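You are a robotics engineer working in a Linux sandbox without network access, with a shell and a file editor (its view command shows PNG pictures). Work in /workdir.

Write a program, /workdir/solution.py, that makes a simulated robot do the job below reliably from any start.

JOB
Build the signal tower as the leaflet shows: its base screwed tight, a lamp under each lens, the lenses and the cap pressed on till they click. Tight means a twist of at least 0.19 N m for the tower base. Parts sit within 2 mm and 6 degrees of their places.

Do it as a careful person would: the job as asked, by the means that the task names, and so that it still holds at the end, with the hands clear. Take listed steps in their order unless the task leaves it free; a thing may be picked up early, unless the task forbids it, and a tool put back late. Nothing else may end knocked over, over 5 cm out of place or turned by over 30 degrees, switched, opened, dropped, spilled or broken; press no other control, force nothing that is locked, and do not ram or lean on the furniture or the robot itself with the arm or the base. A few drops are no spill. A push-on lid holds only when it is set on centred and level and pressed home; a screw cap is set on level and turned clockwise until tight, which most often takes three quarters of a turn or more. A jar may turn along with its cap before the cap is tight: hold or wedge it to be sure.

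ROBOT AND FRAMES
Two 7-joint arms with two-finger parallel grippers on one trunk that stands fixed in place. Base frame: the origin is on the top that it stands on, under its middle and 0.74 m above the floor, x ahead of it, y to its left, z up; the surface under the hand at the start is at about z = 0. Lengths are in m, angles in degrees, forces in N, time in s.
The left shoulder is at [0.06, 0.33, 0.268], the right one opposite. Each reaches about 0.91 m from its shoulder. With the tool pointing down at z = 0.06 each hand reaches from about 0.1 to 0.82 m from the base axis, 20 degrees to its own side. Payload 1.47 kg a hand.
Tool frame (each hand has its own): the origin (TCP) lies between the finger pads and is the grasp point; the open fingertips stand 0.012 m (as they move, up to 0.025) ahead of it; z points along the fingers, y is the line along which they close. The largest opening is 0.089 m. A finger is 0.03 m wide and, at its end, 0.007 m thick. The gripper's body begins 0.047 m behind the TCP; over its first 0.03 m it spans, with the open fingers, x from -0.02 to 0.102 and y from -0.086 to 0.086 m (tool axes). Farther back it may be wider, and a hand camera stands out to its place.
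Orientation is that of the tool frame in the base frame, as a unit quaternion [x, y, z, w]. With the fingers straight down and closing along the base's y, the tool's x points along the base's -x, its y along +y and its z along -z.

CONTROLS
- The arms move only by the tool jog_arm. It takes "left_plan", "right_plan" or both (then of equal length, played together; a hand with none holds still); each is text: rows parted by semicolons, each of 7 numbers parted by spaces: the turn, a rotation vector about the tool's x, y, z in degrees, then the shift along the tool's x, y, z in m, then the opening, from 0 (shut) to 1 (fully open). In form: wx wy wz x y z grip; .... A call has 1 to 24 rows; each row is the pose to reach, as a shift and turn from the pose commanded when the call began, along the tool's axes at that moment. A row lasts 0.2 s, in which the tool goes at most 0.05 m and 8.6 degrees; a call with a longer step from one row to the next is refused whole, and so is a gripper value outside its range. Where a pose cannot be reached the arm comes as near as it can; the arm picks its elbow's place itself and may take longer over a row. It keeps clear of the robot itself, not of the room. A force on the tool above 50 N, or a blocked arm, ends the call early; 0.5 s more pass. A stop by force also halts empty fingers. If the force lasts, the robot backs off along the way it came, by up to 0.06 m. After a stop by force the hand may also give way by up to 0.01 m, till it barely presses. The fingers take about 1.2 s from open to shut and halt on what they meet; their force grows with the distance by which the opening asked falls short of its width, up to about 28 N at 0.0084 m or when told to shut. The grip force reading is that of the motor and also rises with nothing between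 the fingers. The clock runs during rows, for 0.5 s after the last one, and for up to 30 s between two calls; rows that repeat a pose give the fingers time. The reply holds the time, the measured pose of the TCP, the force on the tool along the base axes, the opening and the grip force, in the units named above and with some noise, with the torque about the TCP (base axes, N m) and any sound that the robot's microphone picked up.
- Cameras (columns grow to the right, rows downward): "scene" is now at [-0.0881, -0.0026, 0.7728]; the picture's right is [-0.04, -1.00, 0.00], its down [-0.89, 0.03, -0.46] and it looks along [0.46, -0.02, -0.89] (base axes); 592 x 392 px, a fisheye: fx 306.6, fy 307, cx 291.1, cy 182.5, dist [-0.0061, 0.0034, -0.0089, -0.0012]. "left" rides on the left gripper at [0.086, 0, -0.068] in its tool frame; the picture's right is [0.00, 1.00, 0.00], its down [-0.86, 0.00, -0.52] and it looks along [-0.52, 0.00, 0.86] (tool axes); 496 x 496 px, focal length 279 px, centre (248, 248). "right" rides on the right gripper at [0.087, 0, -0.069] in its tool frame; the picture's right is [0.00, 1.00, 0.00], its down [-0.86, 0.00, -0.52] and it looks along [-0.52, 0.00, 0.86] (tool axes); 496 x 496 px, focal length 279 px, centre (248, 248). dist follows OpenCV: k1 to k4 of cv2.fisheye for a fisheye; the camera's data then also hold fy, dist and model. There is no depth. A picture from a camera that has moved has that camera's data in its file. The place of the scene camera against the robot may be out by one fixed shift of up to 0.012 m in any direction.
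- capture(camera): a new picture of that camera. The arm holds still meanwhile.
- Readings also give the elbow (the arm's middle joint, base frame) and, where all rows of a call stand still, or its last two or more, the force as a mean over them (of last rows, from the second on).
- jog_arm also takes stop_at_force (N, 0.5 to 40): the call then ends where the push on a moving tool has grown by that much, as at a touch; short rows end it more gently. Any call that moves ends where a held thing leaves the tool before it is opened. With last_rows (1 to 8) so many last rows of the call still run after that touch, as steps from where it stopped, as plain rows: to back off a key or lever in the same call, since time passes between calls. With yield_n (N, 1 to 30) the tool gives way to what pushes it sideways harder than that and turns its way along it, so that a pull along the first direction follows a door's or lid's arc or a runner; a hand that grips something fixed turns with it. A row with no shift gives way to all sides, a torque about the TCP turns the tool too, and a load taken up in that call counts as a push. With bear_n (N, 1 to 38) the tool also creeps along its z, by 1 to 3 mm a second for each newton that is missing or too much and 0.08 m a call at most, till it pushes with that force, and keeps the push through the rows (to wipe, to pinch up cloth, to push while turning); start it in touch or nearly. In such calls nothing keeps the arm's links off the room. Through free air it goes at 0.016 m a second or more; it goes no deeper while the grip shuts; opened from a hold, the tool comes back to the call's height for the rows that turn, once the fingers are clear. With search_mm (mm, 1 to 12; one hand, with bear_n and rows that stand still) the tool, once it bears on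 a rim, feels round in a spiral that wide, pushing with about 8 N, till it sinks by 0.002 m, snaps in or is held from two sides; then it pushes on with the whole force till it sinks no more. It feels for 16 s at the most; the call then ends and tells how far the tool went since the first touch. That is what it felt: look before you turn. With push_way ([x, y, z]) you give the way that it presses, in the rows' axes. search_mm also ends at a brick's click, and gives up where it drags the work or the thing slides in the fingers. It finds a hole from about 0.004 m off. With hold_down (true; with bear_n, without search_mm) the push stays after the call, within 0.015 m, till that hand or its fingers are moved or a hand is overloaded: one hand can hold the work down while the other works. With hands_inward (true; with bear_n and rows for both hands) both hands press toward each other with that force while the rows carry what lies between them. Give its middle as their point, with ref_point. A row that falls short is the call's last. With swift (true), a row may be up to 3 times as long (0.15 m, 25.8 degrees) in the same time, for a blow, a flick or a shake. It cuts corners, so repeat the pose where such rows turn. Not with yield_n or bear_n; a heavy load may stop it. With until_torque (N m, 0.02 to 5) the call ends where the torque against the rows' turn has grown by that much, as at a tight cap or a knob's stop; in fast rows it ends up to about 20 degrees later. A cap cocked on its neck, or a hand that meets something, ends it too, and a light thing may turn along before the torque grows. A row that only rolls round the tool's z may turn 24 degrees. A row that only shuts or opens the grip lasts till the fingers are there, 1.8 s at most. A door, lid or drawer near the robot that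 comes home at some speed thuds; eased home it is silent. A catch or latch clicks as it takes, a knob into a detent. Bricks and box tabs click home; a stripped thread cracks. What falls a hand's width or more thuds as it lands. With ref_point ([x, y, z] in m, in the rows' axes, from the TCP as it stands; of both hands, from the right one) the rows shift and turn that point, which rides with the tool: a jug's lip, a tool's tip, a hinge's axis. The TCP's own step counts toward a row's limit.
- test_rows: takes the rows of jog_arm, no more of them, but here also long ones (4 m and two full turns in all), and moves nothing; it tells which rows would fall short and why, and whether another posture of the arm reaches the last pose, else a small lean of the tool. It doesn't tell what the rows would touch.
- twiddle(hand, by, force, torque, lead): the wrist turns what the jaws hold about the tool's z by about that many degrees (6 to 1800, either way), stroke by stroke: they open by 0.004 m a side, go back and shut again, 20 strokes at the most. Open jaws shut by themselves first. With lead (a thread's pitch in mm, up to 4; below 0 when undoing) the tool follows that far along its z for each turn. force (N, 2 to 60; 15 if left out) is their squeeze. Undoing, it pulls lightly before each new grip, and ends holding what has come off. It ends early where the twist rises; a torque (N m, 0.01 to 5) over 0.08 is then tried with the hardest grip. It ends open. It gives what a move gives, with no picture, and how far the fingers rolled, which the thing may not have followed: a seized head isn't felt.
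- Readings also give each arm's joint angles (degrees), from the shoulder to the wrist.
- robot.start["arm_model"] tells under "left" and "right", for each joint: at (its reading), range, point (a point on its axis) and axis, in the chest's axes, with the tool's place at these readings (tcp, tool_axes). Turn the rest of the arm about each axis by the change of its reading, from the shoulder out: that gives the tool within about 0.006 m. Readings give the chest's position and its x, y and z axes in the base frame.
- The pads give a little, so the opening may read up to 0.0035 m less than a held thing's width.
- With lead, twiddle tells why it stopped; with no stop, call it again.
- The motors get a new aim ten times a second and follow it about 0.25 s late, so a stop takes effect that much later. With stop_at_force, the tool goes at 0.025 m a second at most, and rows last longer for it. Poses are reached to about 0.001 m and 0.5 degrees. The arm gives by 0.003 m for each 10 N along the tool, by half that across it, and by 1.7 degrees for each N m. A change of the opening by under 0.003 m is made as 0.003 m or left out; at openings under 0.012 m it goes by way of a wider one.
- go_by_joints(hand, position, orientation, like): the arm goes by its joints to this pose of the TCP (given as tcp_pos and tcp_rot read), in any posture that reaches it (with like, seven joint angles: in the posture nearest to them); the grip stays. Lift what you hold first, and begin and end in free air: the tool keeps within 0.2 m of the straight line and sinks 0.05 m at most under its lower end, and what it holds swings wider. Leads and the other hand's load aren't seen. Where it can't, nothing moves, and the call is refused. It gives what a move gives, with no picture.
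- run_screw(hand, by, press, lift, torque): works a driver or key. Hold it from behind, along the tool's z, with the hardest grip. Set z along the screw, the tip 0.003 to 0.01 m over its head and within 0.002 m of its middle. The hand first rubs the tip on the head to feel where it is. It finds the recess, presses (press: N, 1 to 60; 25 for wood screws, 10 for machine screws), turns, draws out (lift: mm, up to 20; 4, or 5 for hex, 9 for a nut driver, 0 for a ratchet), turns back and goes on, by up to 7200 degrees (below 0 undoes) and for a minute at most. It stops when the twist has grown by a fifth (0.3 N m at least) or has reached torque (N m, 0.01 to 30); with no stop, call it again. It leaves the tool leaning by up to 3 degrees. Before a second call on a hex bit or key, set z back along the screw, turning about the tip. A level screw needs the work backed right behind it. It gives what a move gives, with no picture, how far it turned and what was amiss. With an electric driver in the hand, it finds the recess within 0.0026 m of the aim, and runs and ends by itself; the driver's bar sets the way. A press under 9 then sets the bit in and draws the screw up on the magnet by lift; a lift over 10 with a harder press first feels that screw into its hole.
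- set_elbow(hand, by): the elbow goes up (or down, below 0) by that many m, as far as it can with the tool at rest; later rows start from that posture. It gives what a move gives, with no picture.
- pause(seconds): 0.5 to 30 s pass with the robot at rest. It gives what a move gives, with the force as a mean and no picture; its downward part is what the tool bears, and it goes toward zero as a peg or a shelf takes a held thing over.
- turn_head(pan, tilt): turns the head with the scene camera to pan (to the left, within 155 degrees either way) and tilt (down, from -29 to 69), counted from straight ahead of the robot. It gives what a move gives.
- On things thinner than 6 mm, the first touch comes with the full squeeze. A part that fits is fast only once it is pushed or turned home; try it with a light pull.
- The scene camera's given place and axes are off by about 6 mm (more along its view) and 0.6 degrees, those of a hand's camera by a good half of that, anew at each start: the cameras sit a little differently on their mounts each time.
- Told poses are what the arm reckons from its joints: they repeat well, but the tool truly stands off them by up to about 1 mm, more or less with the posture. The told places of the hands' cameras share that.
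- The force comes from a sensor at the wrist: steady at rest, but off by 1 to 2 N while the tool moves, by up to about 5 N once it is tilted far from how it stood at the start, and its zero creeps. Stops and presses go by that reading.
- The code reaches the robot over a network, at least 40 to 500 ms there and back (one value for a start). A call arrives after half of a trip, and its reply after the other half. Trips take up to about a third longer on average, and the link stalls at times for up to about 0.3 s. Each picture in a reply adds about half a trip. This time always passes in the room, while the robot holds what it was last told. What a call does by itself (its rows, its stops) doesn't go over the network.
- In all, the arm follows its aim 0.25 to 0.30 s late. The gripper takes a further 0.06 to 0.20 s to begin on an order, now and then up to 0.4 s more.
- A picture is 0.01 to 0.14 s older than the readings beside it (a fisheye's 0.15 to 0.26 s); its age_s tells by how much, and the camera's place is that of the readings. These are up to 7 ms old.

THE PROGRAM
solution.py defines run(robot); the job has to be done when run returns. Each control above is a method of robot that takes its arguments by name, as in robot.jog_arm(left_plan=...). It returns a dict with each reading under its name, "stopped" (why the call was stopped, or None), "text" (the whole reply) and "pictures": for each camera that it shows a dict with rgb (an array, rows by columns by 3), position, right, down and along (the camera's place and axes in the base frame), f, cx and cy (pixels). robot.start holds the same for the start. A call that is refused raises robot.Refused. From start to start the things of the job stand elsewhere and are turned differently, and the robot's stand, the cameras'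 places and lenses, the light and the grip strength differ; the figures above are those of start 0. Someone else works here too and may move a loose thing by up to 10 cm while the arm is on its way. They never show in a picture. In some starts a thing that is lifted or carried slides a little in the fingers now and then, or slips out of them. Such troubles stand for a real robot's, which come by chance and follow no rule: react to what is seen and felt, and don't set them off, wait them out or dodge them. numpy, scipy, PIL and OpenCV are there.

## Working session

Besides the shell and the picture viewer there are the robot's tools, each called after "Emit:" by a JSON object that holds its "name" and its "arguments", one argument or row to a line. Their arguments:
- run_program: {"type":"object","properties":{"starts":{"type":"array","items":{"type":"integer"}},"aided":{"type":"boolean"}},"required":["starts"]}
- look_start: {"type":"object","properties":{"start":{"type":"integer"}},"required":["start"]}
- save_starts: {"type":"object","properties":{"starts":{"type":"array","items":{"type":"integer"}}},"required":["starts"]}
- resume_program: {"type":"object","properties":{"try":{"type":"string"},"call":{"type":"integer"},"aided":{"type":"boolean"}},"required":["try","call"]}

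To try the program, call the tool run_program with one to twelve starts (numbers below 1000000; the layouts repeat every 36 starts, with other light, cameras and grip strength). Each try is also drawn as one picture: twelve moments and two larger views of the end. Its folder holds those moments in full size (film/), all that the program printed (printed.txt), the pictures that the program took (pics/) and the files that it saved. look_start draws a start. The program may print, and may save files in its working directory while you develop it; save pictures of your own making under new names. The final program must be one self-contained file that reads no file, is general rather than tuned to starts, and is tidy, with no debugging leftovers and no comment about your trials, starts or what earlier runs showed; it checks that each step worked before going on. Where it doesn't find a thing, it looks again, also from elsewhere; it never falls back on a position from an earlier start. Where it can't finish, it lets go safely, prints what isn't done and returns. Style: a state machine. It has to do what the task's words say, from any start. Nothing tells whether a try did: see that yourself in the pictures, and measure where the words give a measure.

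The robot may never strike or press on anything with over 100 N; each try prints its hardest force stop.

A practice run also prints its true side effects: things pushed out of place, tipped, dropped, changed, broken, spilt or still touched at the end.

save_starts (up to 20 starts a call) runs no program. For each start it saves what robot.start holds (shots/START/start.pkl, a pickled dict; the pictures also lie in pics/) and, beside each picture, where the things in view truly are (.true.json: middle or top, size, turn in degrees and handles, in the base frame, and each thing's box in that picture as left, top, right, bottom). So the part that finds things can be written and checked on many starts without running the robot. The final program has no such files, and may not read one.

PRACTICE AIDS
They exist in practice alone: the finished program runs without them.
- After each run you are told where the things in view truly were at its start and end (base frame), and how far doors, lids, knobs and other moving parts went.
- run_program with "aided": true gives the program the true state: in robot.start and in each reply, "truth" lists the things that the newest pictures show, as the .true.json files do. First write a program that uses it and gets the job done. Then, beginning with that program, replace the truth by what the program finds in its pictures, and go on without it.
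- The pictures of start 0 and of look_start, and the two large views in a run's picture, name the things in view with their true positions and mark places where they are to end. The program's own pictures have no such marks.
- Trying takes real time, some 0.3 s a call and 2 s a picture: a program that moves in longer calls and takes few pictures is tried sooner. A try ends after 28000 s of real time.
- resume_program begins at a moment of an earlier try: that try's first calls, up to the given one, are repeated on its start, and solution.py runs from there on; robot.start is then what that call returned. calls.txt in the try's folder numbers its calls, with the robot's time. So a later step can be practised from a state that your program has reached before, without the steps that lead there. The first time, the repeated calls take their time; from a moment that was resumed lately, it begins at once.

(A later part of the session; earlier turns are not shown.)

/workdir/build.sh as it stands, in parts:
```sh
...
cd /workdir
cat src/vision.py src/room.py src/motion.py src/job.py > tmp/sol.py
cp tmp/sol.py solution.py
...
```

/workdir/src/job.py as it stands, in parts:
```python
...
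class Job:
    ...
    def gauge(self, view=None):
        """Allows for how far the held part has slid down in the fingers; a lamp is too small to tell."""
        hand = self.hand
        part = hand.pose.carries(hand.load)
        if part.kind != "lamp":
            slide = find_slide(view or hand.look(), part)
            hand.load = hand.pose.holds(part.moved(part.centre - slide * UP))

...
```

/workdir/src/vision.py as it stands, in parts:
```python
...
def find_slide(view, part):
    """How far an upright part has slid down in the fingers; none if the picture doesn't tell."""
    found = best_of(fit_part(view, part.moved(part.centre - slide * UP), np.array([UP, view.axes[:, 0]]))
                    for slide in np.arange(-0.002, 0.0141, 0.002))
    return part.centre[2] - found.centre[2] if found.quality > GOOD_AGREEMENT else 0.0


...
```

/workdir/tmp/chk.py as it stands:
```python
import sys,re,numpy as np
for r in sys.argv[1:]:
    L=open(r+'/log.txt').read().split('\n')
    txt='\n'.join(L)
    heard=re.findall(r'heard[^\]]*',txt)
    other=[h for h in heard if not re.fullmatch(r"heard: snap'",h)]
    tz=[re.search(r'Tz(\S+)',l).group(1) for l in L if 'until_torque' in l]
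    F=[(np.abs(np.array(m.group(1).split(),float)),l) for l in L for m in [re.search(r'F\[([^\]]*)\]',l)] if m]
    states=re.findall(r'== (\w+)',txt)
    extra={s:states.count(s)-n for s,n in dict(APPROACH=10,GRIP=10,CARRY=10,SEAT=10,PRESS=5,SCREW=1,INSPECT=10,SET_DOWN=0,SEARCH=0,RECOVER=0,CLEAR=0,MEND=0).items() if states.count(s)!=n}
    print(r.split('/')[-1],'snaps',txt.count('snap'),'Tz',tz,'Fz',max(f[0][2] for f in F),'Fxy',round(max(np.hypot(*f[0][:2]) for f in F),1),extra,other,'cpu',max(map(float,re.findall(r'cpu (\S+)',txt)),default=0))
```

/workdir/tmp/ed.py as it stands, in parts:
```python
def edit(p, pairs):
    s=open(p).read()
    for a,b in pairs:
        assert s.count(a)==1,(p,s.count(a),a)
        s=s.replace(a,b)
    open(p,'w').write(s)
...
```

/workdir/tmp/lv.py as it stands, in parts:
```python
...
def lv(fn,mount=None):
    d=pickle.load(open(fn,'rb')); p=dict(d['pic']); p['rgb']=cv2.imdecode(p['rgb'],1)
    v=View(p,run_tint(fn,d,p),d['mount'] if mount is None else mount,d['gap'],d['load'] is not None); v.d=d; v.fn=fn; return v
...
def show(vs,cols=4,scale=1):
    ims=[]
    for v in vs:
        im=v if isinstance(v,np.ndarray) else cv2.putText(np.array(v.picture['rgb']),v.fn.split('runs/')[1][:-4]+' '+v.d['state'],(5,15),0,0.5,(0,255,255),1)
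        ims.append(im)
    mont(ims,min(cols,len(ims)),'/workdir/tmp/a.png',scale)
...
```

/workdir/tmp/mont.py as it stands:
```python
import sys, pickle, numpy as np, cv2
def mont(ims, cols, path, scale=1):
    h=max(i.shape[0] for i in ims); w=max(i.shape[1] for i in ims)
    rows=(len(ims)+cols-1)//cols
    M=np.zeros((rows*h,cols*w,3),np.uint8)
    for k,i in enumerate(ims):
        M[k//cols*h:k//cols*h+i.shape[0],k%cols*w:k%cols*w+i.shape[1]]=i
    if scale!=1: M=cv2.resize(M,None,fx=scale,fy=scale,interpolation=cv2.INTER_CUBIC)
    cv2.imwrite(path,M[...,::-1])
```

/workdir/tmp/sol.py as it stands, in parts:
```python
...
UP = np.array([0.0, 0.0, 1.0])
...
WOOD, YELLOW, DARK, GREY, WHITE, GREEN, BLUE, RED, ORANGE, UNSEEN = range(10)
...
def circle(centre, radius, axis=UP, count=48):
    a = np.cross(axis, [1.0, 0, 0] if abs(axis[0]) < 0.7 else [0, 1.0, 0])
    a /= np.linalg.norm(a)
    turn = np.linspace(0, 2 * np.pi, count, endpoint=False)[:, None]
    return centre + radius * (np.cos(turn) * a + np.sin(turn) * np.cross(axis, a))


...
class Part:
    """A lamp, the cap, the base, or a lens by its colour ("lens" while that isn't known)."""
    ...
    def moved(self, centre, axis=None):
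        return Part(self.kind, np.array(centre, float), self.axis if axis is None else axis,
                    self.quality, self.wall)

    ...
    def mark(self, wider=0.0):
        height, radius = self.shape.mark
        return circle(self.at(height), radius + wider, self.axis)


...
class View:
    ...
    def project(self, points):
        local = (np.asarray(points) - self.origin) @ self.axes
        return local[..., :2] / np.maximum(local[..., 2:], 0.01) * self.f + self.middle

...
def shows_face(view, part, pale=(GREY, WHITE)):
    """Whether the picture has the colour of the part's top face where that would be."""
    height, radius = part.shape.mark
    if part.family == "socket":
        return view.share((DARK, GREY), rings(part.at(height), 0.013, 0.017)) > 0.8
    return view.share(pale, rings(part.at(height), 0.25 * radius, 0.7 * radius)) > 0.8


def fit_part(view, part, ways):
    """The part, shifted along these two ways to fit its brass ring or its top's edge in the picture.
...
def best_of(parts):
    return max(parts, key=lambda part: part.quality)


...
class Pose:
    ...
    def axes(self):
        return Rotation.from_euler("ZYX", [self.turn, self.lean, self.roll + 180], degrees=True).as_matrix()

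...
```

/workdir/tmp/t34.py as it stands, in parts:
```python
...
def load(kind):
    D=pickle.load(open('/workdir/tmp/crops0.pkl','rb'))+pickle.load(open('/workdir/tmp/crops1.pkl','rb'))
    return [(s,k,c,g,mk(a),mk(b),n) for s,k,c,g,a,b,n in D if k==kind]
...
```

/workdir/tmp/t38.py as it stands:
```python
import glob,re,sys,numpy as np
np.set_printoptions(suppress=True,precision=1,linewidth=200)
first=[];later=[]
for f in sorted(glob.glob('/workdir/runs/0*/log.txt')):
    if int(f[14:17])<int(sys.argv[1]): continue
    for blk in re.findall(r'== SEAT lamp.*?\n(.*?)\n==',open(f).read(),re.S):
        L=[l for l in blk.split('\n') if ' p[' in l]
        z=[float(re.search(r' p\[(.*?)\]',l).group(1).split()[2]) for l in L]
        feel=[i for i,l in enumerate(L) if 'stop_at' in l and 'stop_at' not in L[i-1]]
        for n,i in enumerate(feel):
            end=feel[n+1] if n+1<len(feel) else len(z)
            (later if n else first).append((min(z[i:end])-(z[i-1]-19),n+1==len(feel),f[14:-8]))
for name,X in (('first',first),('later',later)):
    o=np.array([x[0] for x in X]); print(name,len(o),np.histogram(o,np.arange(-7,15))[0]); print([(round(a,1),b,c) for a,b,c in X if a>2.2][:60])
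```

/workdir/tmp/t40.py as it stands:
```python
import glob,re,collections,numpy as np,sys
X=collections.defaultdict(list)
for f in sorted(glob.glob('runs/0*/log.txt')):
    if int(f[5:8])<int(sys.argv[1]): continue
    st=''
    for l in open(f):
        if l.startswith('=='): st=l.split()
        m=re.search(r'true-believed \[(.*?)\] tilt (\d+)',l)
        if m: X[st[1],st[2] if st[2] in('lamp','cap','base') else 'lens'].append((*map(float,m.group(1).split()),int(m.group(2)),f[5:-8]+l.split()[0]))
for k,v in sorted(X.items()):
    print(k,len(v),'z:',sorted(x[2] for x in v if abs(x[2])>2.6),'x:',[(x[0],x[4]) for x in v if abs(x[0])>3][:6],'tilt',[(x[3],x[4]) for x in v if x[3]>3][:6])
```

```bash
cd /workdir && export OMP_NUM_THREADS=1 && cat > tmp/t41.py <<'EOF'
import sys,pickle,os; sys.path.insert(0,'/workdir/tmp')
from lv import *
KN={'tower cap':'cap','tower base':'base','green lens':'green','blue lens':'blue','red lens':'red','orange lens':'orange'}
rows=[]; count=0; S=np.arange(-0.012,0.0201,0.002)
for f in sorted(glob.glob('/workdir/runs/0[3456]*/v*.pkl'))[int(sys.argv[1])::2]:
    if int(f[14:17])<34: continue
    d=pickle.load(open(f,'rb'))
    if not d['load'] or d['load'][0]=='lamp' or not d['truth']: continue
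    kind=d['load'][0]; ax=Rotation.from_quat(d['rot']).as_matrix(); c=np.array(d['pos'])+ax@d['load'][1]
    T=[t for t in d['truth'] if KN.get(t['name'])==kind and np.linalg.norm(t['centre']-c)<0.02]
    if not T: continue
    true=(c[2]-T[0]['centre'][2])*1000; count+=1
    if count%(2 if kind=='cap' else 5) and abs(true)<2.6: continue
    v=lv(f); part=Part(kind,c,ax@d['load'][2])
    F=[fit_part(v,part.moved(part.centre-s*UP),np.array([UP,v.axes[:,0]])) for s in S]
    rows.append((kind,true,[((c[2]-p.centre[2])*1000,p.quality) for p in F],f[14:-4],T[0]['tilt'],d['state']))
pickle.dump(rows,open(f'/workdir/tmp/g{sys.argv[1]}.pkl','wb'))
EOF
time (python3 tmp/t41.py 0 & python3 tmp/t41.py 1; wait)
cat > tmp/t42.py <<'EOF'
import pickle,numpy as np
R=pickle.load(open('/workdir/tmp/g0.pkl','rb'))+pickle.load(open('/workdir/tmp/g1.pkl','rb')); S=np.arange(-12,21,2)
for lo,hi in ((-2,14),(-10,18),(-12,20)):
  for cap in (0,1):
    E=[];bad=[]
    for k,t,F,n,tilt,st in R:
        if (k=='cap')!=cap: continue
        e,q=max([f for f,s in zip(F,S) if lo<=s<=hi],key=lambda f:f[1]); est=e if q>0.55 else 0
        E.append((est-t,q))
        if abs(est-t)>2.3: bad.append((round(t,1),round(e,1),round(q,2),n,tilt,st[0]))
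    E=np.array(E); print(lo,hi,'cap' if cap else 'socket',len(E),'median',np.median(E[:,0]).round(2),'q',np.percentile(E[:,1],[1,5,50]).round(2)); print('    ',*[str(tuple(map(lambda x:x if isinstance(x,str) else float(x),b))) for b in bad])
EOF
python3 tmp/t42.py
```

```text
-2 14 socket 197 median 0.22 q [0.53 0.67 1.  ]
     (-5.1, 6.5, 0.58, '038_start0/v0232', 0.0, 'C') (-4.0, 0.7, 0.5, '041_start6/v0139', 16.0, 'C') (-6.3, 7.4, 0.58, '052_start1046/v0190', 0.0, 'C') (-6.6, 6.8, 0.5, '061_start2024/v0275', 0.0, 'C') (-6.8, 11.3, 0.67, '034_start35/v0112', 0.0, 'S') (-12.0, 4.9, 0.54, '038_start0/v0235', 0.0, 'S') (-4.9, 13.3, 0.53, '041_start6/v0142', 16.0, 'S') (-13.4, -1.2, 0.56, '052_start1046/v0193', 0.0, 'S') (-5.8, 0.9, 0.53, '061_start2024/v0278', 0.0, 'S')
-2 14 cap 115 median 0.38 q [0.46 0.61 0.78]
     (3.5, -3.4, 0.42, '035_start47/v0373', 28.0, 'C') (5.0, -1.7, 0.49, '035_start47/v0377', 11.0, 'C') (4.4, -0.8, 0.46, '035_start47/v0375', 11.0, 'C') (-0.9, 1.6, 0.71, '037_start49/v0386', 0.0, 'S') (-1.9, 0.6, 0.62, '037_start56/v0380', 1.0, 'C')
-10 18 socket 197 median 0.18 q [0.6 1.  1. ]
     (-4.0, -9.2, 0.6, '041_start6/v0139', 16.0, 'C') (-4.9, -10.4, 0.56, '041_start6/v0142', 16.0, 'S') (-13.4, -1.2, 0.56, '052_start1046/v0193', 0.0, 'S')
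-10 18 cap 115 median 0.36 q [0.47 0.61 0.78]
     (3.5, -3.5, 0.47, '035_start47/v0373', 28.0, 'C') (5.0, -1.7, 0.49, '035_start47/v0377', 11.0, 'C') (4.4, -10.0, 0.46, '035_start47/v0375', 11.0, 'C') (-0.9, 1.6, 0.71, '037_start49/v0386', 0.0, 'S') (-1.9, 0.6, 0.62, '037_start56/v0380', 1.0, 'C')
-12 20 socket 197 median 0.18 q [0.66 1.   1.  ]
     (-4.0, -9.2, 0.6, '041_start6/v0139', 16.0, 'C') (-4.9, -10.4, 0.56, '041_start6/v0142', 16.0, 'S')
-12 20 cap 115 median 0.36 q [0.48 0.61 0.78]
     (3.5, -3.5, 0.47, '035_start47/v0373', 28.0, 'C') (5.0, -12.1, 0.51, '035_start47/v0377', 11.0, 'C') (4.4, -10.0, 0.46, '035_start47/v0375', 11.0, 'C') (-0.9, 1.6, 0.71, '037_start49/v0386', 0.0, 'S') (-1.9, 0.6, 0.62, '037_start56/v0380', 1.0, 'C')
real	2m44.627s
user	4m49.574s
sys	0m2.991s
```

```bash
cd /workdir && export OMP_NUM_THREADS=1 && PYTHONPATH=tmp python3 - <<'EOF'
from ed import *
edit('src/vision.py',[
("for slide in np.arange(-0.002, 0.0141, 0.002))","for slide in np.arange(-0.012, 0.0201, 0.002))"),
('"""How far an upright part has slid down in the fingers; none if the picture doesn\'t tell."""','"""How far an upright part has slid down (or up) in the fingers; none if the picture doesn\'t tell."""'),
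])
edit('src/job.py',[("Allows for how far the held part has slid down in the fingers;","Allows for how far the held part has slid in the fingers;")])
EOF
./build.sh dev
```

```text
1933 solution.py
```

Emit:
{"name": "run_program", "arguments": {
  "starts": [2028,2029,2030,2031,2032,2033,2034,2035,2036,2037,2038,2039],
  "aided": true
}}

```text
start 2028: the program ran to its end; ended at 936 s after 416 calls; force stops 0; side effects: none; picture: runs/062_start2028/film.png
truly, at the start (base frame, m): weighted tower foot middle [0.341, -0.108, 0.017], turned 57.0 degrees; plug-in lamp middle [0.248, 0.084, 0.02], turned -96.0 degrees; plug-in lamp middle [0.313, 0.058, 0.02], turned -179.0 degrees; plug-in lamp middle [0.317, 0.156, 0.02], turned -165.0 degrees; plug-in lamp middle [0.429, 0.076, 0.02], turned -96.0 degrees; tower base middle [0.232, 0.151, 0.024], turned 172.0 degrees; green lens middle [0.317, -0.31, 0.026], turned -84.0 degrees; blue lens middle [0.242, -0.284, 0.026], turned -22.0 degrees; orange lens middle [0.405, -0.309, 0.022], turned 44.0 degrees; red lens middle [0.25, -0.361, 0.026], turned 90.0 degrees; tower cap middle [0.392, 0.214, 0.01], turned 109.0 degrees; lamp tray middle [0.321, 0.1, 0.007], turned -90.0 degrees; signal tower leaflet middle [0.561, -0.11, 0.133], turned -90.0 degrees; box of wood screws middle [0.733, 0.026, 0.17], turned -91.0 degrees; box of terminals middle [0.748, 0.165, 0.165], turned -89.0 degrees; lens tray middle [0.291, -0.32, 0.006], turned -90.0 degrees
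truly, at the end (base frame, m): weighted tower foot middle [0.34, -0.107, 0.017], turned 57.0 degrees; tower base middle [0.34, -0.107, 0.04], turned 167.0 degrees; green lens middle [0.34, -0.107, 0.076], turned -64.0 degrees; blue lens middle [0.34, -0.107, 0.114], turned -35.0 degrees; orange lens middle [0.34, -0.107, 0.152], turned 115.0 degrees; red lens middle [0.34, -0.107, 0.191], turned 112.0 degrees; tower cap middle [0.34, -0.107, 0.217], turned 115.0 degrees; orange work t-shirt middle [0.273, 0.419, 0.04], its own corners (two of the hem, then the upper outer ends) [[0.151, 0.422, 0.002], [0.282, 0.431, 0.002], [0.175, 0.306, 0.009], [0.187, 0.483, 0.001]], the middle of its top edge [0.388, 0.393, 0.005], 14% lying open; lens tray middle [0.291, -0.32, 0.006], turned -90.0 degrees; box of wood screws middle [0.733, 0.444, 0.23], turned -91.0 degrees
The tower is built: the base took 0.36 N m, and the lenses and the cap clicked.
calls 416 time 935.7

start 2029: the program ran to its end; ended at 847 s after 413 calls; force stops 0; side effects: none; picture: runs/062_start2029/film.png
truly, at the start (base frame, m): weighted tower foot middle [0.2, 0.053, 0.017], turned -167.0 degrees; plug-in lamp middle [0.209, 0.239, 0.02], turned -155.0 degrees; plug-in lamp middle [0.277, 0.36, 0.016], turned -103.0 degrees; plug-in lamp middle [0.256, 0.217, 0.02], turned -119.0 degrees; plug-in lamp middle [0.254, 0.291, 0.02], turned 59.0 degrees; tower base middle [0.167, 0.304, 0.024], turned -4.0 degrees; green lens middle [0.355, -0.158, 0.022], turned -141.0 degrees; blue lens middle [0.195, -0.139, 0.026], turned -161.0 degrees; orange lens middle [0.282, -0.129, 0.026], turned 90.0 degrees; red lens middle [0.2, -0.211, 0.026], turned 90.0 degrees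; tower cap middle [0.318, 0.258, 0.014], turned 91.0 degrees; box of wall plugs middle [0.693, -0.433, 0.26], turned -90.0 degrees; box of wall plugs middle [0.693, -0.436, 0.18], turned -91.0 degrees; box of terminals middle [0.698, -0.119, 0.215], turned -90.0 degrees; box of crimp lugs middle [0.688, 0.467, 0.16], turned -91.0 degrees; box of terminals middle [0.698, -0.117, 0.165], turned -91.0 degrees
truly, at the end (base frame, m): weighted tower foot middle [0.2, 0.053, 0.017], turned -167.0 degrees; tower base middle [0.2, 0.053, 0.04], turned -8.0 degrees; green lens middle [0.2, 0.053, 0.076], turned -40.0 degrees; blue lens middle [0.2, 0.053, 0.114], turned -161.0 degrees; orange lens middle [0.2, 0.053, 0.152], turned 100.0 degrees; red lens middle [0.2, 0.053, 0.191], turned 137.0 degrees; tower cap middle [0.2, 0.053, 0.217], turned 42.0 degrees; orange work t-shirt middle [0.223, 0.569, 0.04], its own corners (two of the hem, then the upper outer ends) [[0.101, 0.572, 0.002], [0.232, 0.581, 0.002], [0.125, 0.456, 0.009], [0.138, 0.633, 0.001]], the middle of its top edge [0.338, 0.543, 0.005], 14% lying open; lamp tray middle [0.253, 0.246, 0.007], turned -92.0 degrees; box of wall plugs middle [0.693, -0.433, 0.26], turned -90.0 degrees; lens tray middle [0.241, -0.17, 0.006], turned -90.0 degrees; box of wall plugs middle [0.693, -0.436, 0.18], turned -91.0 degrees; box of crimp lugs middle [0.688, 0.467, 0.16], turned -91.0 degrees; box of terminals middle [0.698, 0.315, 0.165], turned -89.0 degrees; box of wood screws middle [0.683, 0.594, 0.23], turned -91.0 degrees
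The tower is built: the base took 0.32 N m, and the lenses and the cap clicked.
calls 413 time 846.8

start 2030: the program ran to its end; ended at 828 s after 432 calls; force stops 0; side effects: none; picture: runs/062_start2030/film.png
truly, at the start (base frame, m): weighted tower foot middle [0.291, 0.01, 0.017], turned 105.0 degrees; plug-in lamp middle [0.397, 0.309, 0.016], turned -47.0 degrees; plug-in lamp middle [0.425, 0.223, 0.02], turned 143.0 degrees; plug-in lamp middle [0.294, 0.219, 0.02], turned 64.0 degrees; plug-in lamp middle [0.319, 0.157, 0.02], turned -64.0 degrees; tower base middle [0.155, 0.227, 0.02], turned -3.0 degrees; green lens middle [0.332, -0.261, 0.026], turned 90.0 degrees; blue lens middle [0.25, -0.179, 0.026], turned 90.0 degrees; orange lens middle [0.332, -0.179, 0.026], turned 90.0 degrees; red lens middle [0.412, -0.208, 0.022], turned -147.0 degrees; tower cap middle [0.366, 0.236, 0.014], turned 90.0 degrees; signal tower leaflet middle [0.569, -0.026, 0.133], turned -91.0 degrees; box of terminals middle [0.748, 0.265, 0.165], turned -89.0 degrees; lamp tray middle [0.321, 0.2, 0.007], turned -90.0 degrees; box of crimp lugs middle [0.738, 0.417, 0.16], turned -91.0 degrees; lens tray middle [0.291, -0.22, 0.006], turned -90.0 degrees
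truly, at the end (base frame, m): weighted tower foot middle [0.291, 0.01, 0.017], turned 105.0 degrees; tower base middle [0.291, 0.01, 0.04], turned -24.0 degrees; green lens middle [0.291, 0.01, 0.076], turned 92.0 degrees; blue lens middle [0.291, 0.01, 0.114], turned 110.0 degrees; orange lens middle [0.291, 0.01, 0.152], turned 111.0 degrees; red lens middle [0.291, 0.01, 0.191], turned -148.0 degrees; tower cap middle [0.291, 0.01, 0.217], turned 112.0 degrees; orange work t-shirt middle [0.273, 0.519, 0.04], its own corners (two of the hem, then the upper outer ends) [[0.151, 0.522, 0.002], [0.282, 0.531, 0.002], [0.175, 0.406, 0.009], [0.187, 0.583, 0.001]], the middle of its top edge [0.388, 0.493, 0.005], 14% lying open; lens tray middle [0.291, -0.22, 0.006], turned -90.0 degrees; lamp tray middle [0.321, 0.2, 0.007], turned -90.0 degrees
The tower is built: the base took 0.35 N m, and the lenses and the cap clicked.
calls 432 time 828.3

start 2031: the program ran to its end; ended at 853 s after 405 calls; force stops 0; side effects: none; picture: runs/062_start2031/film.png
truly, at the start (base frame, m): weighted tower foot middle [0.318, -0.015, 0.017], turned 64.0 degrees; plug-in lamp middle [0.418, 0.205, 0.02], turned -163.0 degrees; plug-in lamp middle [0.335, 0.172, 0.02], turned -94.0 degrees; plug-in lamp middle [0.297, 0.313, 0.016], turned 84.0 degrees; plug-in lamp middle [0.405, 0.158, 0.02], turned -90.0 degrees; tower base middle [0.23, 0.228, 0.024], turned -73.0 degrees; green lens middle [0.33, -0.25, 0.026], turned 89.0 degrees; blue lens middle [0.235, -0.266, 0.026], turned 90.0 degrees; orange lens middle [0.405, -0.181, 0.022], turned -91.0 degrees; red lens middle [0.419, -0.252, 0.022], turned -158.0 degrees; tower cap middle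 [0.326, 0.24, 0.014], turned -20.0 degrees; signal tower leaflet middle [0.562, -0.047, 0.133], turned -90.0 degrees; lens tray middle [0.291, -0.22, 0.006], turned -90.0 degrees; box of terminals middle [0.748, -0.169, 0.215], turned -90.0 degrees; lamp tray middle [0.321, 0.2, 0.007], turned -90.0 degrees; box of wood screws middle [0.733, 0.126, 0.17], turned -91.0 degrees
truly, at the end (base frame, m): weighted tower foot middle [0.318, -0.015, 0.017], turned 64.0 degrees; tower base middle [0.318, -0.015, 0.04], turned -67.0 degrees; green lens middle [0.318, -0.015, 0.076], turned 100.0 degrees; blue lens middle [0.318, -0.015, 0.114], turned 90.0 degrees; orange lens middle [0.318, -0.015, 0.152], turned -111.0 degrees; red lens middle [0.318, -0.015, 0.191], turned -158.0 degrees; tower cap middle [0.318, -0.015, 0.217], turned -10.0 degrees; orange work t-shirt middle [0.273, 0.519, 0.04], its own corners (two of the hem, then the upper outer ends) [[0.151, 0.522, 0.002], [0.282, 0.531, 0.002], [0.175, 0.406, 0.009], [0.187, 0.583, 0.001]], the middle of its top edge [0.388, 0.493, 0.005], 14% lying open; lens tray middle [0.291, -0.22, 0.006], turned -90.0 degrees; lamp tray middle [0.321, 0.2, 0.007], turned -90.0 degrees
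The tower is built: the base took 0.34 N m, and the lenses and the cap clicked.
calls 405 time 852.7

start 2032: the program ran to its end; ended at 833 s after 405 calls; force stops 0; side effects: none; picture: runs/062_start2032/film.png
truly, at the start (base frame, m): weighted tower foot middle [0.212, 0.007, 0.017], turned 4.0 degrees; plug-in lamp middle [0.258, 0.16, 0.02], turned 173.0 degrees; plug-in lamp middle [0.425, 0.201, 0.02], turned -81.0 degrees; plug-in lamp middle [0.428, 0.168, 0.02], turned 11.0 degrees; plug-in lamp middle [0.412, 0.238, 0.02], turned 32.0 degrees; tower base middle [0.224, 0.251, 0.024], turned -105.0 degrees; green lens middle [0.42, -0.277, 0.022], turned 129.0 degrees; blue lens middle [0.25, -0.179, 0.026], turned 90.0 degrees; orange lens middle [0.332, -0.179, 0.026], turned 90.0 degrees; red lens middle [0.25, -0.261, 0.026], turned 90.0 degrees; tower cap middle [0.308, 0.23, 0.014], turned 63.0 degrees; signal tower leaflet middle [0.566, 0.005, 0.133], turned -89.0 degrees; lamp tray middle [0.321, 0.2, 0.007], turned -90.0 degrees; box of terminals middle [0.748, -0.169, 0.215], turned -90.0 degrees; box of crimp lugs middle [0.738, -0.015, 0.2], turned -91.0 degrees; lens tray middle [0.291, -0.22, 0.006], turned -90.0 degrees
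truly, at the end (base frame, m): weighted tower foot middle [0.211, 0.007, 0.017], turned 4.0 degrees; tower base middle [0.211, 0.007, 0.04], turned -111.0 degrees; green lens middle [0.211, 0.007, 0.076], turned -175.0 degrees; blue lens middle [0.211, 0.007, 0.114], turned 90.0 degrees; orange lens middle [0.211, 0.007, 0.152], turned 110.0 degrees; red lens middle [0.211, 0.007, 0.191], turned 149.0 degrees; tower cap middle [0.211, 0.007, 0.217], turned 63.0 degrees; orange work t-shirt middle [0.273, 0.519, 0.04], its own corners (two of the hem, then the upper outer ends) [[0.151, 0.522, 0.002], [0.282, 0.531, 0.002], [0.175, 0.406, 0.009], [0.188, 0.583, 0.001]], the middle of its top edge [0.388, 0.493, 0.005], 14% lying open; lens tray middle [0.291, -0.22, 0.006], turned -90.0 degrees; lamp tray middle [0.32, 0.2, 0.007], turned -90.0 degrees
The tower is built: the base took 0.34 N m, and the lenses and the cap clicked.
calls 405 time 833.2

start 2033: the program ran to its end; ended at 794 s after 400 calls; force stops 0; side effects: none; picture: runs/062_start2033/film.png
truly, at the start (base frame, m): weighted tower foot middle [0.281, -0.118, 0.017], turned 104.0 degrees; plug-in lamp middle [0.293, 0.058, 0.02], turned -90.0 degrees; plug-in lamp middle [0.327, 0.071, 0.02], turned 13.0 degrees; plug-in lamp middle [0.405, 0.058, 0.02], turned -90.0 degrees; tower base middle [0.241, 0.22, 0.02], turned 28.0 degrees; green lens middle [0.332, -0.361, 0.026], turned 90.0 degrees; blue lens middle [0.25, -0.279, 0.026], turned 90.0 degrees; orange lens middle [0.417, -0.324, 0.022], turned 22.0 degrees; red lens middle [0.25, -0.361, 0.026], turned 90.0 degrees; tower cap middle [0.393, 0.149, 0.014], turned -8.0 degrees; signal tower leaflet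 middle [0.561, -0.11, 0.133], turned -90.0 degrees; lamp tray middle [0.321, 0.1, 0.007], turned -90.0 degrees; box of wood screws middle [0.733, 0.026, 0.17], turned -91.0 degrees; box of terminals middle [0.748, 0.165, 0.165], turned -89.0 degrees; lens tray middle [0.291, -0.32, 0.006], turned -90.0 degrees; box of crimp lugs middle [0.738, -0.115, 0.2], turned -91.0 degrees
truly, at the end (base frame, m): weighted tower foot middle [0.281, -0.117, 0.017], turned 105.0 degrees; tower base middle [0.281, -0.117, 0.04], turned 35.0 degrees; green lens middle [0.281, -0.117, 0.076], turned 129.0 degrees; blue lens middle [0.281, -0.117, 0.114], turned 91.0 degrees; orange lens middle [0.281, -0.117, 0.152], turned 86.0 degrees; red lens middle [0.281, -0.117, 0.191], turned 121.0 degrees; tower cap middle [0.281, -0.117, 0.217], turned -9.0 degrees; orange work t-shirt middle [0.273, 0.419, 0.04], its own corners (two of the hem, then the upper outer ends) [[0.151, 0.422, 0.002], [0.282, 0.431, 0.002], [0.175, 0.306, 0.009], [0.187, 0.483, 0.001]], the middle of its top edge [0.388, 0.393, 0.005], 14% lying open; lens tray middle [0.291, -0.32, 0.006], turned -90.0 degrees; box of wood screws middle [0.733, 0.444, 0.23], turned -91.0 degrees
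The tower is built: the base took 0.34 N m, and the lenses and the cap clicked.
calls 400 time 793.6

start 2034: the program ran to its end; ended at 1038 s after 452 calls; force stops 0; side effects: none; picture: runs/062_start2034/film.png
truly, at the start (base frame, m): weighted tower foot middle [0.212, 0.007, 0.017], turned -17.0 degrees; plug-in lamp middle [0.332, 0.311, 0.016], turned -44.0 degrees; plug-in lamp middle [0.412, 0.237, 0.02], turned 76.0 degrees; plug-in lamp middle [0.349, 0.158, 0.02], turned -90.0 degrees; plug-in lamp middle [0.418, 0.315, 0.016], turned -22.0 degrees; tower base middle [0.239, 0.253, 0.024], turned -160.0 degrees; green lens middle [0.261, -0.269, 0.026], turned 110.0 degrees; blue lens middle [0.25, -0.179, 0.026], turned 90.0 degrees; orange lens middle [0.332, -0.179, 0.026], turned 90.0 degrees; red lens middle [0.43, -0.286, 0.022], turned -114.0 degrees; tower cap middle [0.324, 0.206, 0.014], turned 1.0 degrees; signal tower leaflet middle [0.561, -0.01, 0.133], turned -90.0 degrees; lens tray middle [0.291, -0.22, 0.006], turned -90.0 degrees; lamp tray middle [0.321, 0.2, 0.007], turned -90.0 degrees; box of crimp lugs middle [0.738, -0.015, 0.2], turned -91.0 degrees; box of terminals middle [0.748, -0.169, 0.215], turned -90.0 degrees
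truly, at the end (base frame, m): weighted tower foot middle [0.212, 0.007, 0.017], turned -17.0 degrees; tower base middle [0.212, 0.007, 0.04], turned -159.0 degrees; green lens middle [0.212, 0.007, 0.076], turned 110.0 degrees; blue lens middle [0.212, 0.007, 0.114], turned 121.0 degrees; orange lens middle [0.212, 0.007, 0.152], turned 111.0 degrees; red lens middle [0.212, 0.007, 0.191], turned -43.0 degrees; tower cap middle [0.212, 0.007, 0.217], turned -28.0 degrees; orange work t-shirt middle [0.273, 0.519, 0.04], its own corners (two of the hem, then the upper outer ends) [[0.151, 0.522, 0.002], [0.282, 0.531, 0.002], [0.175, 0.406, 0.009], [0.188, 0.583, 0.001]], the middle of its top edge [0.388, 0.493, 0.005], 14% lying open; lens tray middle [0.291, -0.22, 0.006], turned -90.0 degrees; lamp tray middle [0.321, 0.201, 0.007], turned -90.0 degrees
#48 Trouble after 0 parts, in GRIP: the left arm was stopped: stopped in row 3 (left hand): the held thing left the tool.
The tower is built: the base took 0.34 N m, and the lenses and the cap clicked.
calls 452 time 1037.8

start 2035: the program ran to its end; ended at 985 s after 408 calls; force stops 0; side effects: none; picture: runs/062_start2035/film.png
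truly, at the start (base frame, m): weighted tower foot middle [0.295, -0.012, 0.017], turned -14.0 degrees; plug-in lamp middle [0.258, 0.175, 0.02], turned 43.0 degrees; plug-in lamp middle [0.431, 0.257, 0.02], turned 22.0 degrees; plug-in lamp middle [0.208, 0.148, 0.02], turned -79.0 degrees; plug-in lamp middle [0.371, 0.164, 0.02], turned 165.0 degrees; tower base middle [0.219, 0.317, 0.02], turned -107.0 degrees; green lens middle [0.332, -0.261, 0.026], turned 90.0 degrees; blue lens middle [0.25, -0.179, 0.026], turned 90.0 degrees; orange lens middle [0.418, -0.215, 0.022], turned -78.0 degrees; red lens middle [0.25, -0.261, 0.026], turned 90.0 degrees; tower cap middle [0.369, 0.256, 0.014], turned -158.0 degrees; signal tower leaflet middle [0.561, -0.01, 0.133], turned -90.0 degrees; lamp tray middle [0.321, 0.2, 0.007], turned -90.0 degrees; lens tray middle [0.291, -0.22, 0.006], turned -90.0 degrees; box of terminals middle [0.748, 0.265, 0.165], turned -89.0 degrees; box of wood screws middle [0.733, 0.126, 0.17], turned -91.0 degrees
truly, at the end (base frame, m): weighted tower foot middle [0.294, -0.012, 0.017], turned -14.0 degrees; tower base middle [0.294, -0.012, 0.04], turned -100.0 degrees; green lens middle [0.294, -0.012, 0.076], turned 110.0 degrees; blue lens middle [0.294, -0.012, 0.114], turned 91.0 degrees; orange lens middle [0.294, -0.012, 0.152], turned -98.0 degrees; red lens middle [0.294, -0.012, 0.191], turned 99.0 degrees; tower cap middle [0.294, -0.012, 0.217], turned -145.0 degrees; orange work t-shirt middle [0.273, 0.519, 0.04], its own corners (two of the hem, then the upper outer ends) [[0.151, 0.522, 0.002], [0.282, 0.531, 0.002], [0.175, 0.406, 0.009], [0.188, 0.583, 0.001]], the middle of its top edge [0.388, 0.493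, 0.005], 14% lying open; lens tray middle [0.291, -0.22, 0.006], turned -90.0 degrees; lamp tray middle [0.321, 0.2, 0.007], turned -90.0 degrees
The tower is built: the base took 0.34 N m, and the lenses and the cap clicked.
calls 408 time 984.6

start 2036: the program ran to its end; ended at 896 s after 411 calls; force stops 0; side effects: none; picture: runs/062_start2036/film.png
truly, at the start (base frame, m): weighted tower foot middle [0.278, 0.005, 0.017], turned -82.0 degrees; plug-in lamp middle [0.225, 0.151, 0.02], turned -90.0 degrees; plug-in lamp middle [0.312, 0.199, 0.02], turned 79.0 degrees; plug-in lamp middle [0.35, 0.309, 0.016], turned -96.0 degrees; plug-in lamp middle [0.415, 0.295, 0.016], turned -109.0 degrees; tower base middle [0.253, 0.229, 0.024], turned 90.0 degrees; green lens middle [0.416, -0.215, 0.022], turned -151.0 degrees; blue lens middle [0.25, -0.179, 0.026], turned 90.0 degrees; orange lens middle [0.332, -0.179, 0.026], turned 90.0 degrees; red lens middle [0.296, -0.274, 0.026], turned 13.0 degrees; tower cap middle [0.405, 0.219, 0.014], turned 103.0 degrees; signal tower leaflet middle [0.561, -0.01, 0.133], turned -90.0 degrees; box of crimp lugs middle [0.738, -0.015, 0.2], turned -91.0 degrees; box of terminals middle [0.748, -0.169, 0.215], turned -90.0 degrees; box of wood screws middle [0.733, 0.126, 0.17], turned -91.0 degrees; lamp tray middle [0.309, 0.193, 0.007], turned -90.0 degrees
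truly, at the end (base frame, m): weighted tower foot middle [0.278, 0.005, 0.017], turned -82.0 degrees; tower base middle [0.278, 0.005, 0.04], turned 65.0 degrees; green lens middle [0.278, 0.005, 0.076], turned -150.0 degrees; blue lens middle [0.278, 0.005, 0.114], turned 143.0 degrees; orange lens middle [0.278, 0.005, 0.152], turned 100.0 degrees; red lens middle [0.278, 0.005, 0.191], turned 83.0 degrees; tower cap middle [0.278, 0.005, 0.217], turned 62.0 degrees; orange work t-shirt middle [0.273, 0.519, 0.04], its own corners (two of the hem, then the upper outer ends) [[0.151, 0.522, 0.002], [0.282, 0.531, 0.002], [0.175, 0.406, 0.009], [0.187, 0.583, 0.001]], the middle of its top edge [0.388, 0.493, 0.005], 14% lying open; lens tray middle [0.291, -0.22, 0.006], turned -90.0 degrees; lamp tray middle [0.309, 0.194, 0.007], turned -90.0 degrees
The tower is built: the base took 0.35 N m, and the lenses and the cap clicked.
calls 411 time 895.4

start 2037: the program ran to its end; ended at 888 s after 444 calls; force stops 0; side effects: none; picture: runs/062_start2037/film.png
truly, at the start (base frame, m): weighted tower foot middle [0.191, 0.007, 0.017], turned 112.0 degrees; plug-in lamp middle [0.261, 0.16, 0.02], turned -177.0 degrees; plug-in lamp middle [0.312, 0.307, 0.016], turned -70.0 degrees; plug-in lamp middle [0.365, 0.293, 0.016], turned -172.0 degrees; plug-in lamp middle [0.209, 0.19, 0.02], turned 153.0 degrees; tower base middle [0.266, 0.236, 0.024], turned 90.0 degrees; green lens middle [0.332, -0.261, 0.026], turned 90.0 degrees; blue lens middle [0.313, -0.172, 0.026], turned 15.0 degrees; orange lens middle [0.417, -0.207, 0.022], turned -105.0 degrees; red lens middle [0.25, -0.261, 0.026], turned 90.0 degrees; tower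 cap middle [0.401, 0.195, 0.014], turned -57.0 degrees; signal tower leaflet middle [0.571, 0.074, 0.133], turned -90.0 degrees; lamp tray middle [0.321, 0.2, 0.007], turned -90.0 degrees; box of terminals middle [0.748, 0.265, 0.165], turned -89.0 degrees; box of crimp lugs middle [0.738, 0.417, 0.16], turned -91.0 degrees; lens tray middle [0.291, -0.22, 0.006], turned -90.0 degrees
truly, at the end (base frame, m): weighted tower foot middle [0.191, 0.007, 0.017], turned 112.0 degrees; tower base middle [0.191, 0.007, 0.04], turned 6.0 degrees; green lens middle [0.191, 0.007, 0.076], turned 141.0 degrees; blue lens middle [0.191, 0.007, 0.114], turned 47.0 degrees; orange lens middle [0.191, 0.007, 0.152], turned -34.0 degrees; red lens middle [0.191, 0.007, 0.191], turned 112.0 degrees; tower cap middle [0.191, 0.007, 0.217], turned -117.0 degrees; orange work t-shirt middle [0.273, 0.519, 0.04], its own corners (two of the hem, then the upper outer ends) [[0.151, 0.522, 0.002], [0.282, 0.531, 0.002], [0.175, 0.406, 0.009], [0.188, 0.583, 0.001]], the middle of its top edge [0.388, 0.493, 0.005], 14% lying open; lens tray middle [0.291, -0.22, 0.006], turned -90.0 degrees; lamp tray middle [0.321, 0.2, 0.007], turned -90.0 degrees
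The tower is built: the base took 0.35 N m, and the lenses and the cap clicked.
calls 444 time 887.9

start 2038: the program ran to its end; ended at 1014 s after 444 calls; force stops 0; side effects: none; picture: runs/062_start2038/film.png
truly, at the start (base frame, m): weighted tower foot middle [0.343, -0.024, 0.017], turned 130.0 degrees; plug-in lamp middle [0.389, 0.331, 0.009], turned -169.0 degrees; plug-in lamp middle [0.274, 0.166, 0.02], turned -156.0 degrees; plug-in lamp middle [0.352, 0.184, 0.02], turned -60.0 degrees; plug-in lamp middle [0.398, 0.188, 0.02], turned 173.0 degrees; tower base middle [0.149, 0.209, 0.02], turned -63.0 degrees; green lens middle [0.31, -0.273, 0.026], turned 94.0 degrees; blue lens middle [0.416, -0.207, 0.022], turned -11.0 degrees; orange lens middle [0.243, -0.173, 0.026], turned -103.0 degrees; red lens middle [0.235, -0.269, 0.026], turned -148.0 degrees; tower cap middle [0.338, 0.248, 0.014], turned -80.0 degrees; signal tower leaflet middle [0.561, -0.01, 0.133], turned -90.0 degrees; lens tray middle [0.291, -0.22, 0.006], turned -90.0 degrees; box of terminals middle [0.748, -0.169, 0.215], turned -90.0 degrees; lamp tray middle [0.321, 0.2, 0.007], turned -90.0 degrees; box of crimp lugs middle [0.738, -0.015, 0.2], turned -91.0 degrees
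truly, at the end (base frame, m): weighted tower foot middle [0.343, -0.024, 0.017], turned 130.0 degrees; tower base middle [0.343, -0.024, 0.04], turned -83.0 degrees; green lens middle [0.343, -0.024, 0.076], turned 145.0 degrees; blue lens middle [0.343, -0.024, 0.114], turned -32.0 degrees; orange lens middle [0.343, -0.024, 0.152], turned -121.0 degrees; red lens middle [0.343, -0.024, 0.191], turned -148.0 degrees; tower cap middle [0.343, -0.024, 0.217], turned -67.0 degrees; orange work t-shirt middle [0.273, 0.519, 0.04], its own corners (two of the hem, then the upper outer ends) [[0.151, 0.522, 0.002], [0.282, 0.531, 0.002], [0.175, 0.406, 0.009], [0.187, 0.583, 0.001]], the middle of its top edge [0.388, 0.493, 0.005], 14% lying open; lens tray middle [0.291, -0.22, 0.006], turned -90.0 degrees; lamp tray middle [0.321, 0.2, 0.007], turned -90.0 degrees
The tower is built: the base took 0.38 N m, and the lenses and the cap clicked.
calls 444 time 1013.4

start 2039: the program ran to its end; ended at 866 s after 435 calls; force stops 0; side effects: none; picture: runs/062_start2039/film.png
truly, at the start (base frame, m): weighted tower foot middle [0.306, 0.095, 0.017], turned -124.0 degrees; plug-in lamp middle [0.378, 0.407, 0.016], turned -179.0 degrees; plug-in lamp middle [0.43, 0.292, 0.02], turned -72.0 degrees; plug-in lamp middle [0.426, 0.257, 0.02], turned -80.0 degrees; plug-in lamp middle [0.252, 0.289, 0.02], turned 179.0 degrees; tower base middle [0.266, 0.336, 0.024], turned 90.0 degrees; green lens middle [0.329, -0.168, 0.026], turned 91.0 degrees; blue lens middle [0.419, -0.158, 0.022], turned -11.0 degrees; orange lens middle [0.328, -0.086, 0.026], turned 91.0 degrees; red lens middle [0.236, -0.145, 0.026], turned 17.0 degrees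; tower cap middle [0.417, 0.354, 0.014], turned -97.0 degrees; signal tower leaflet middle [0.561, 0.09, 0.133], turned -90.0 degrees; box of terminals middle [0.748, -0.069, 0.215], turned -90.0 degrees; box of crimp lugs middle [0.738, 0.085, 0.2], turned -91.0 degrees; lens tray middle [0.287, -0.128, 0.006], turned -89.0 degrees; orange work t-shirt middle [0.272, 0.619, 0.04], its own corners (two of the hem, then the upper outer ends) [[0.151, 0.622, 0.002], [0.282, 0.631, 0.002], [0.175, 0.506, 0.009], [0.187, 0.683, 0.001]], the middle of its top edge [0.388, 0.593, 0.005], 14% lying open
truly, at the end (base frame, m): weighted tower foot middle [0.306, 0.096, 0.017], turned -124.0 degrees; tower base middle [0.306, 0.096, 0.04], turned 3.0 degrees; green lens middle [0.306, 0.096, 0.076], turned 101.0 degrees; blue lens middle [0.306, 0.096, 0.114], turned -10.0 degrees; orange lens middle [0.306, 0.096, 0.152], turned 111.0 degrees; red lens middle [0.306, 0.096, 0.191], turned 59.0 degrees; tower cap middle [0.306, 0.096, 0.217], turned -157.0 degrees; lamp tray middle [0.321, 0.3, 0.007], turned -90.0 degrees; orange work t-shirt middle [0.272, 0.619, 0.04], its own corners (two of the hem, then the upper outer ends) [[0.151, 0.622, 0.002], [0.282, 0.631, 0.002], [0.175, 0.506, 0.009], [0.187, 0.683, 0.001]], the middle of its top edge [0.388, 0.593, 0.005], 14% lying open; lens tray middle [0.287, -0.128, 0.006], turned -89.0 degrees
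The tower is built: the base took 0.34 N m, and the lenses and the cap clicked.
calls 435 time 865.6
```

```bash
cd /workdir && export OMP_NUM_THREADS=1 && python3 tmp/chk.py runs/062_* | cut -c1-220; python3 tmp/t38.py 62; python3 tmp/t40.py 62 | cut -c1-300
```

```text
062_start2028 snaps 5 Tz ['-0.27'] Fz 23.7 Fxy 2.5 {'APPROACH': 2} [] cpu 11.3
062_start2029 snaps 5 Tz ['-0.11'] Fz 24.3 Fxy 3.1 {'APPROACH': 2} [] cpu 12.0
062_start2030 snaps 5 Tz ['-0.29'] Fz 23.5 Fxy 3.6 {'APPROACH': 2} [] cpu 10.3
062_start2031 snaps 5 Tz ['-0.29'] Fz 22.7 Fxy 3.2 {} [] cpu 10.5
062_start2032 snaps 5 Tz ['-0.31'] Fz 21.8 Fxy 3.6 {} [] cpu 10.7
062_start2033 snaps 5 Tz ['-0.13'] Fz 23.8 Fxy 3.0 {} [] cpu 11.1
062_start2034 snaps 5 Tz ['-0.22'] Fz 23.2 Fxy 3.6 {'APPROACH': 3, 'GRIP': 1, 'INSPECT': 1, 'SEARCH': 1, 'RECOVER': 1, 'CLEAR': 1} [] cpu 10.8
062_start2035 snaps 5 Tz ['-0.29'] Fz 23.4 Fxy 3.2 {'SEARCH': 2} [] cpu 11.5
062_start2036 snaps 5 Tz ['-0.28'] Fz 23.6 Fxy 2.6 {'APPROACH': 2, 'SEARCH': 1} [] cpu 10.2
062_start2037 snaps 5 Tz ['-0.23'] Fz 23.5 Fxy 3.3 {} [] cpu 10.1
062_start2038 snaps 5 Tz ['-0.26'] Fz 22.2 Fxy 5.1 {'APPROACH': 2, 'GRIP': 2, 'SET_DOWN': 2} [] cpu 10.9
062_start2039 snaps 5 Tz ['-0.28'] Fz 23.8 Fxy 3.8 {} [] cpu 11.8
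first 48 [ 0  0  0  0  0  0 26 18  3  1  0  0  0  0  0  0  0  0  0  0  0]
[(2.2, True, '062_start2038')]
later 0 [0 0 0 0 0 0 0 0 0 0 0 0 0 0 0 0 0 0 0 0 0]
[]
('CARRY', 'base') 12 z: [] x: [] tilt []
('CARRY', 'cap') 12 z: [] x: [] tilt []
('CARRY', 'lamp') 48 z: [] x: [] tilt []
('CARRY', 'lens') 48 z: [4.9, 4.9] x: [] tilt []
('SEAT', 'base') 12 z: [] x: [] tilt []
('SEAT', 'cap') 12 z: [-17.9] x: [] tilt []
('SEAT', 'lens') 48 z: [] x: [] tilt []
```

```bash
cd /workdir && export OMP_NUM_THREADS=1 && grep -l "\-17.9\]" runs/062_*/log.txt && f=$(grep -l "\-17.9\] tilt" runs/062_*/log.txt) && sed -n '/== CARRY cap/,/== PRESS/p' $f | cut -c1-150; cat > tmp/t43.py <<'EOF'
import sys,pickle,os; sys.path.insert(0,'/workdir/tmp')
from lv import *
ims=[]
for a in sys.argv[1:]:
    v=lv(f'/workdir/runs/{a}.pkl'); d=v.d; ax=Rotation.from_quat(d['rot']).as_matrix(); c=np.array(d['pos'])+ax@d['load'][1]; part=Part(d['load'][0],c,ax@d['load'][2])
    F=[fit_part(v,part.moved(part.centre-s*UP),np.array([UP,v.axes[:,0]])) for s in np.arange(-0.012,0.0201,0.002)]
    print([(round(float(c[2]-p.centre[2])*1000,1),round(float(p.quality),2),shows_face(v,p,(DARK,GREY,WHITE))) for p in F])
    im=cv2.resize(np.array(v.picture['rgb'])[196:446,123:373],None,fx=2,fy=2,interpolation=cv2.INTER_CUBIC)
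    for q in v.project(best_of(F).mark()): cv2.circle(im,tuple(np.round((q-[123,196])*2).astype(int)),1,(255,0,0),-1)
    ims.append(im)
show(ims)
EOF
```

```text
runs/062_start2034/log.txt
== CARRY cap #417
 #418 t979 jog l r15  p[163.   64.7 274. ] y-50 l0 F[-0.3 -0.4 -1.1] Tz-0.01 g50.0 e53 [65, -39, 3, 143, 2, 76, 17] 
 #419 look left foot[212, 7, 17]y-17 red[212, 7, 191] HELD true-believed [ 0.1 -0.1 -0.5] tilt 0
   axis [212.6   8.    0. ]
== SEAT cap #419
 #420 t982 jog l r5  p[212.4   7.6 274. ] y-50 l-0 F[-0.4 -0.6 -1.4] Tz0.00 g50.0 e56  
 #421 t984 jog l r3  p[212.4   8.2 268.6] y-50 l-0 F[-0.5 -0.6 -1. ] Tz0.00 g50.0 e56  
 #422 look left HELD true-believed [ -0.    0.3 -17.9] tilt 0
 #423 t988 jog l r9 {'stop_at_force': 3.0} p[212.6   8.1 261.1] y-50 l-0 F[-0.3 -0.6 -1.2] Tz0.00 g50.0 e56 [62, -24, 2, 134, 1, 69, 14] 
 #424 t989 jog l r3  p[212.6   8.1 261.4] y-50 l-0 F[-0.2 -0.5 -1.2] Tz0.00 g50.0 e56  
 #425 t991 jog l r1  p[212.6   8.1 261.3] y-50 l-0 F[-0.2 -0.5 -0.9] Tz0.00 g65.5 e56  
 #426 t992 jog l r3  p[212.6   8.1 261.3] y-50 l-0 F[-0.1 -0.6 -1. ] Tz0.00 g65.5 e56  
== PRESS cap #426
```

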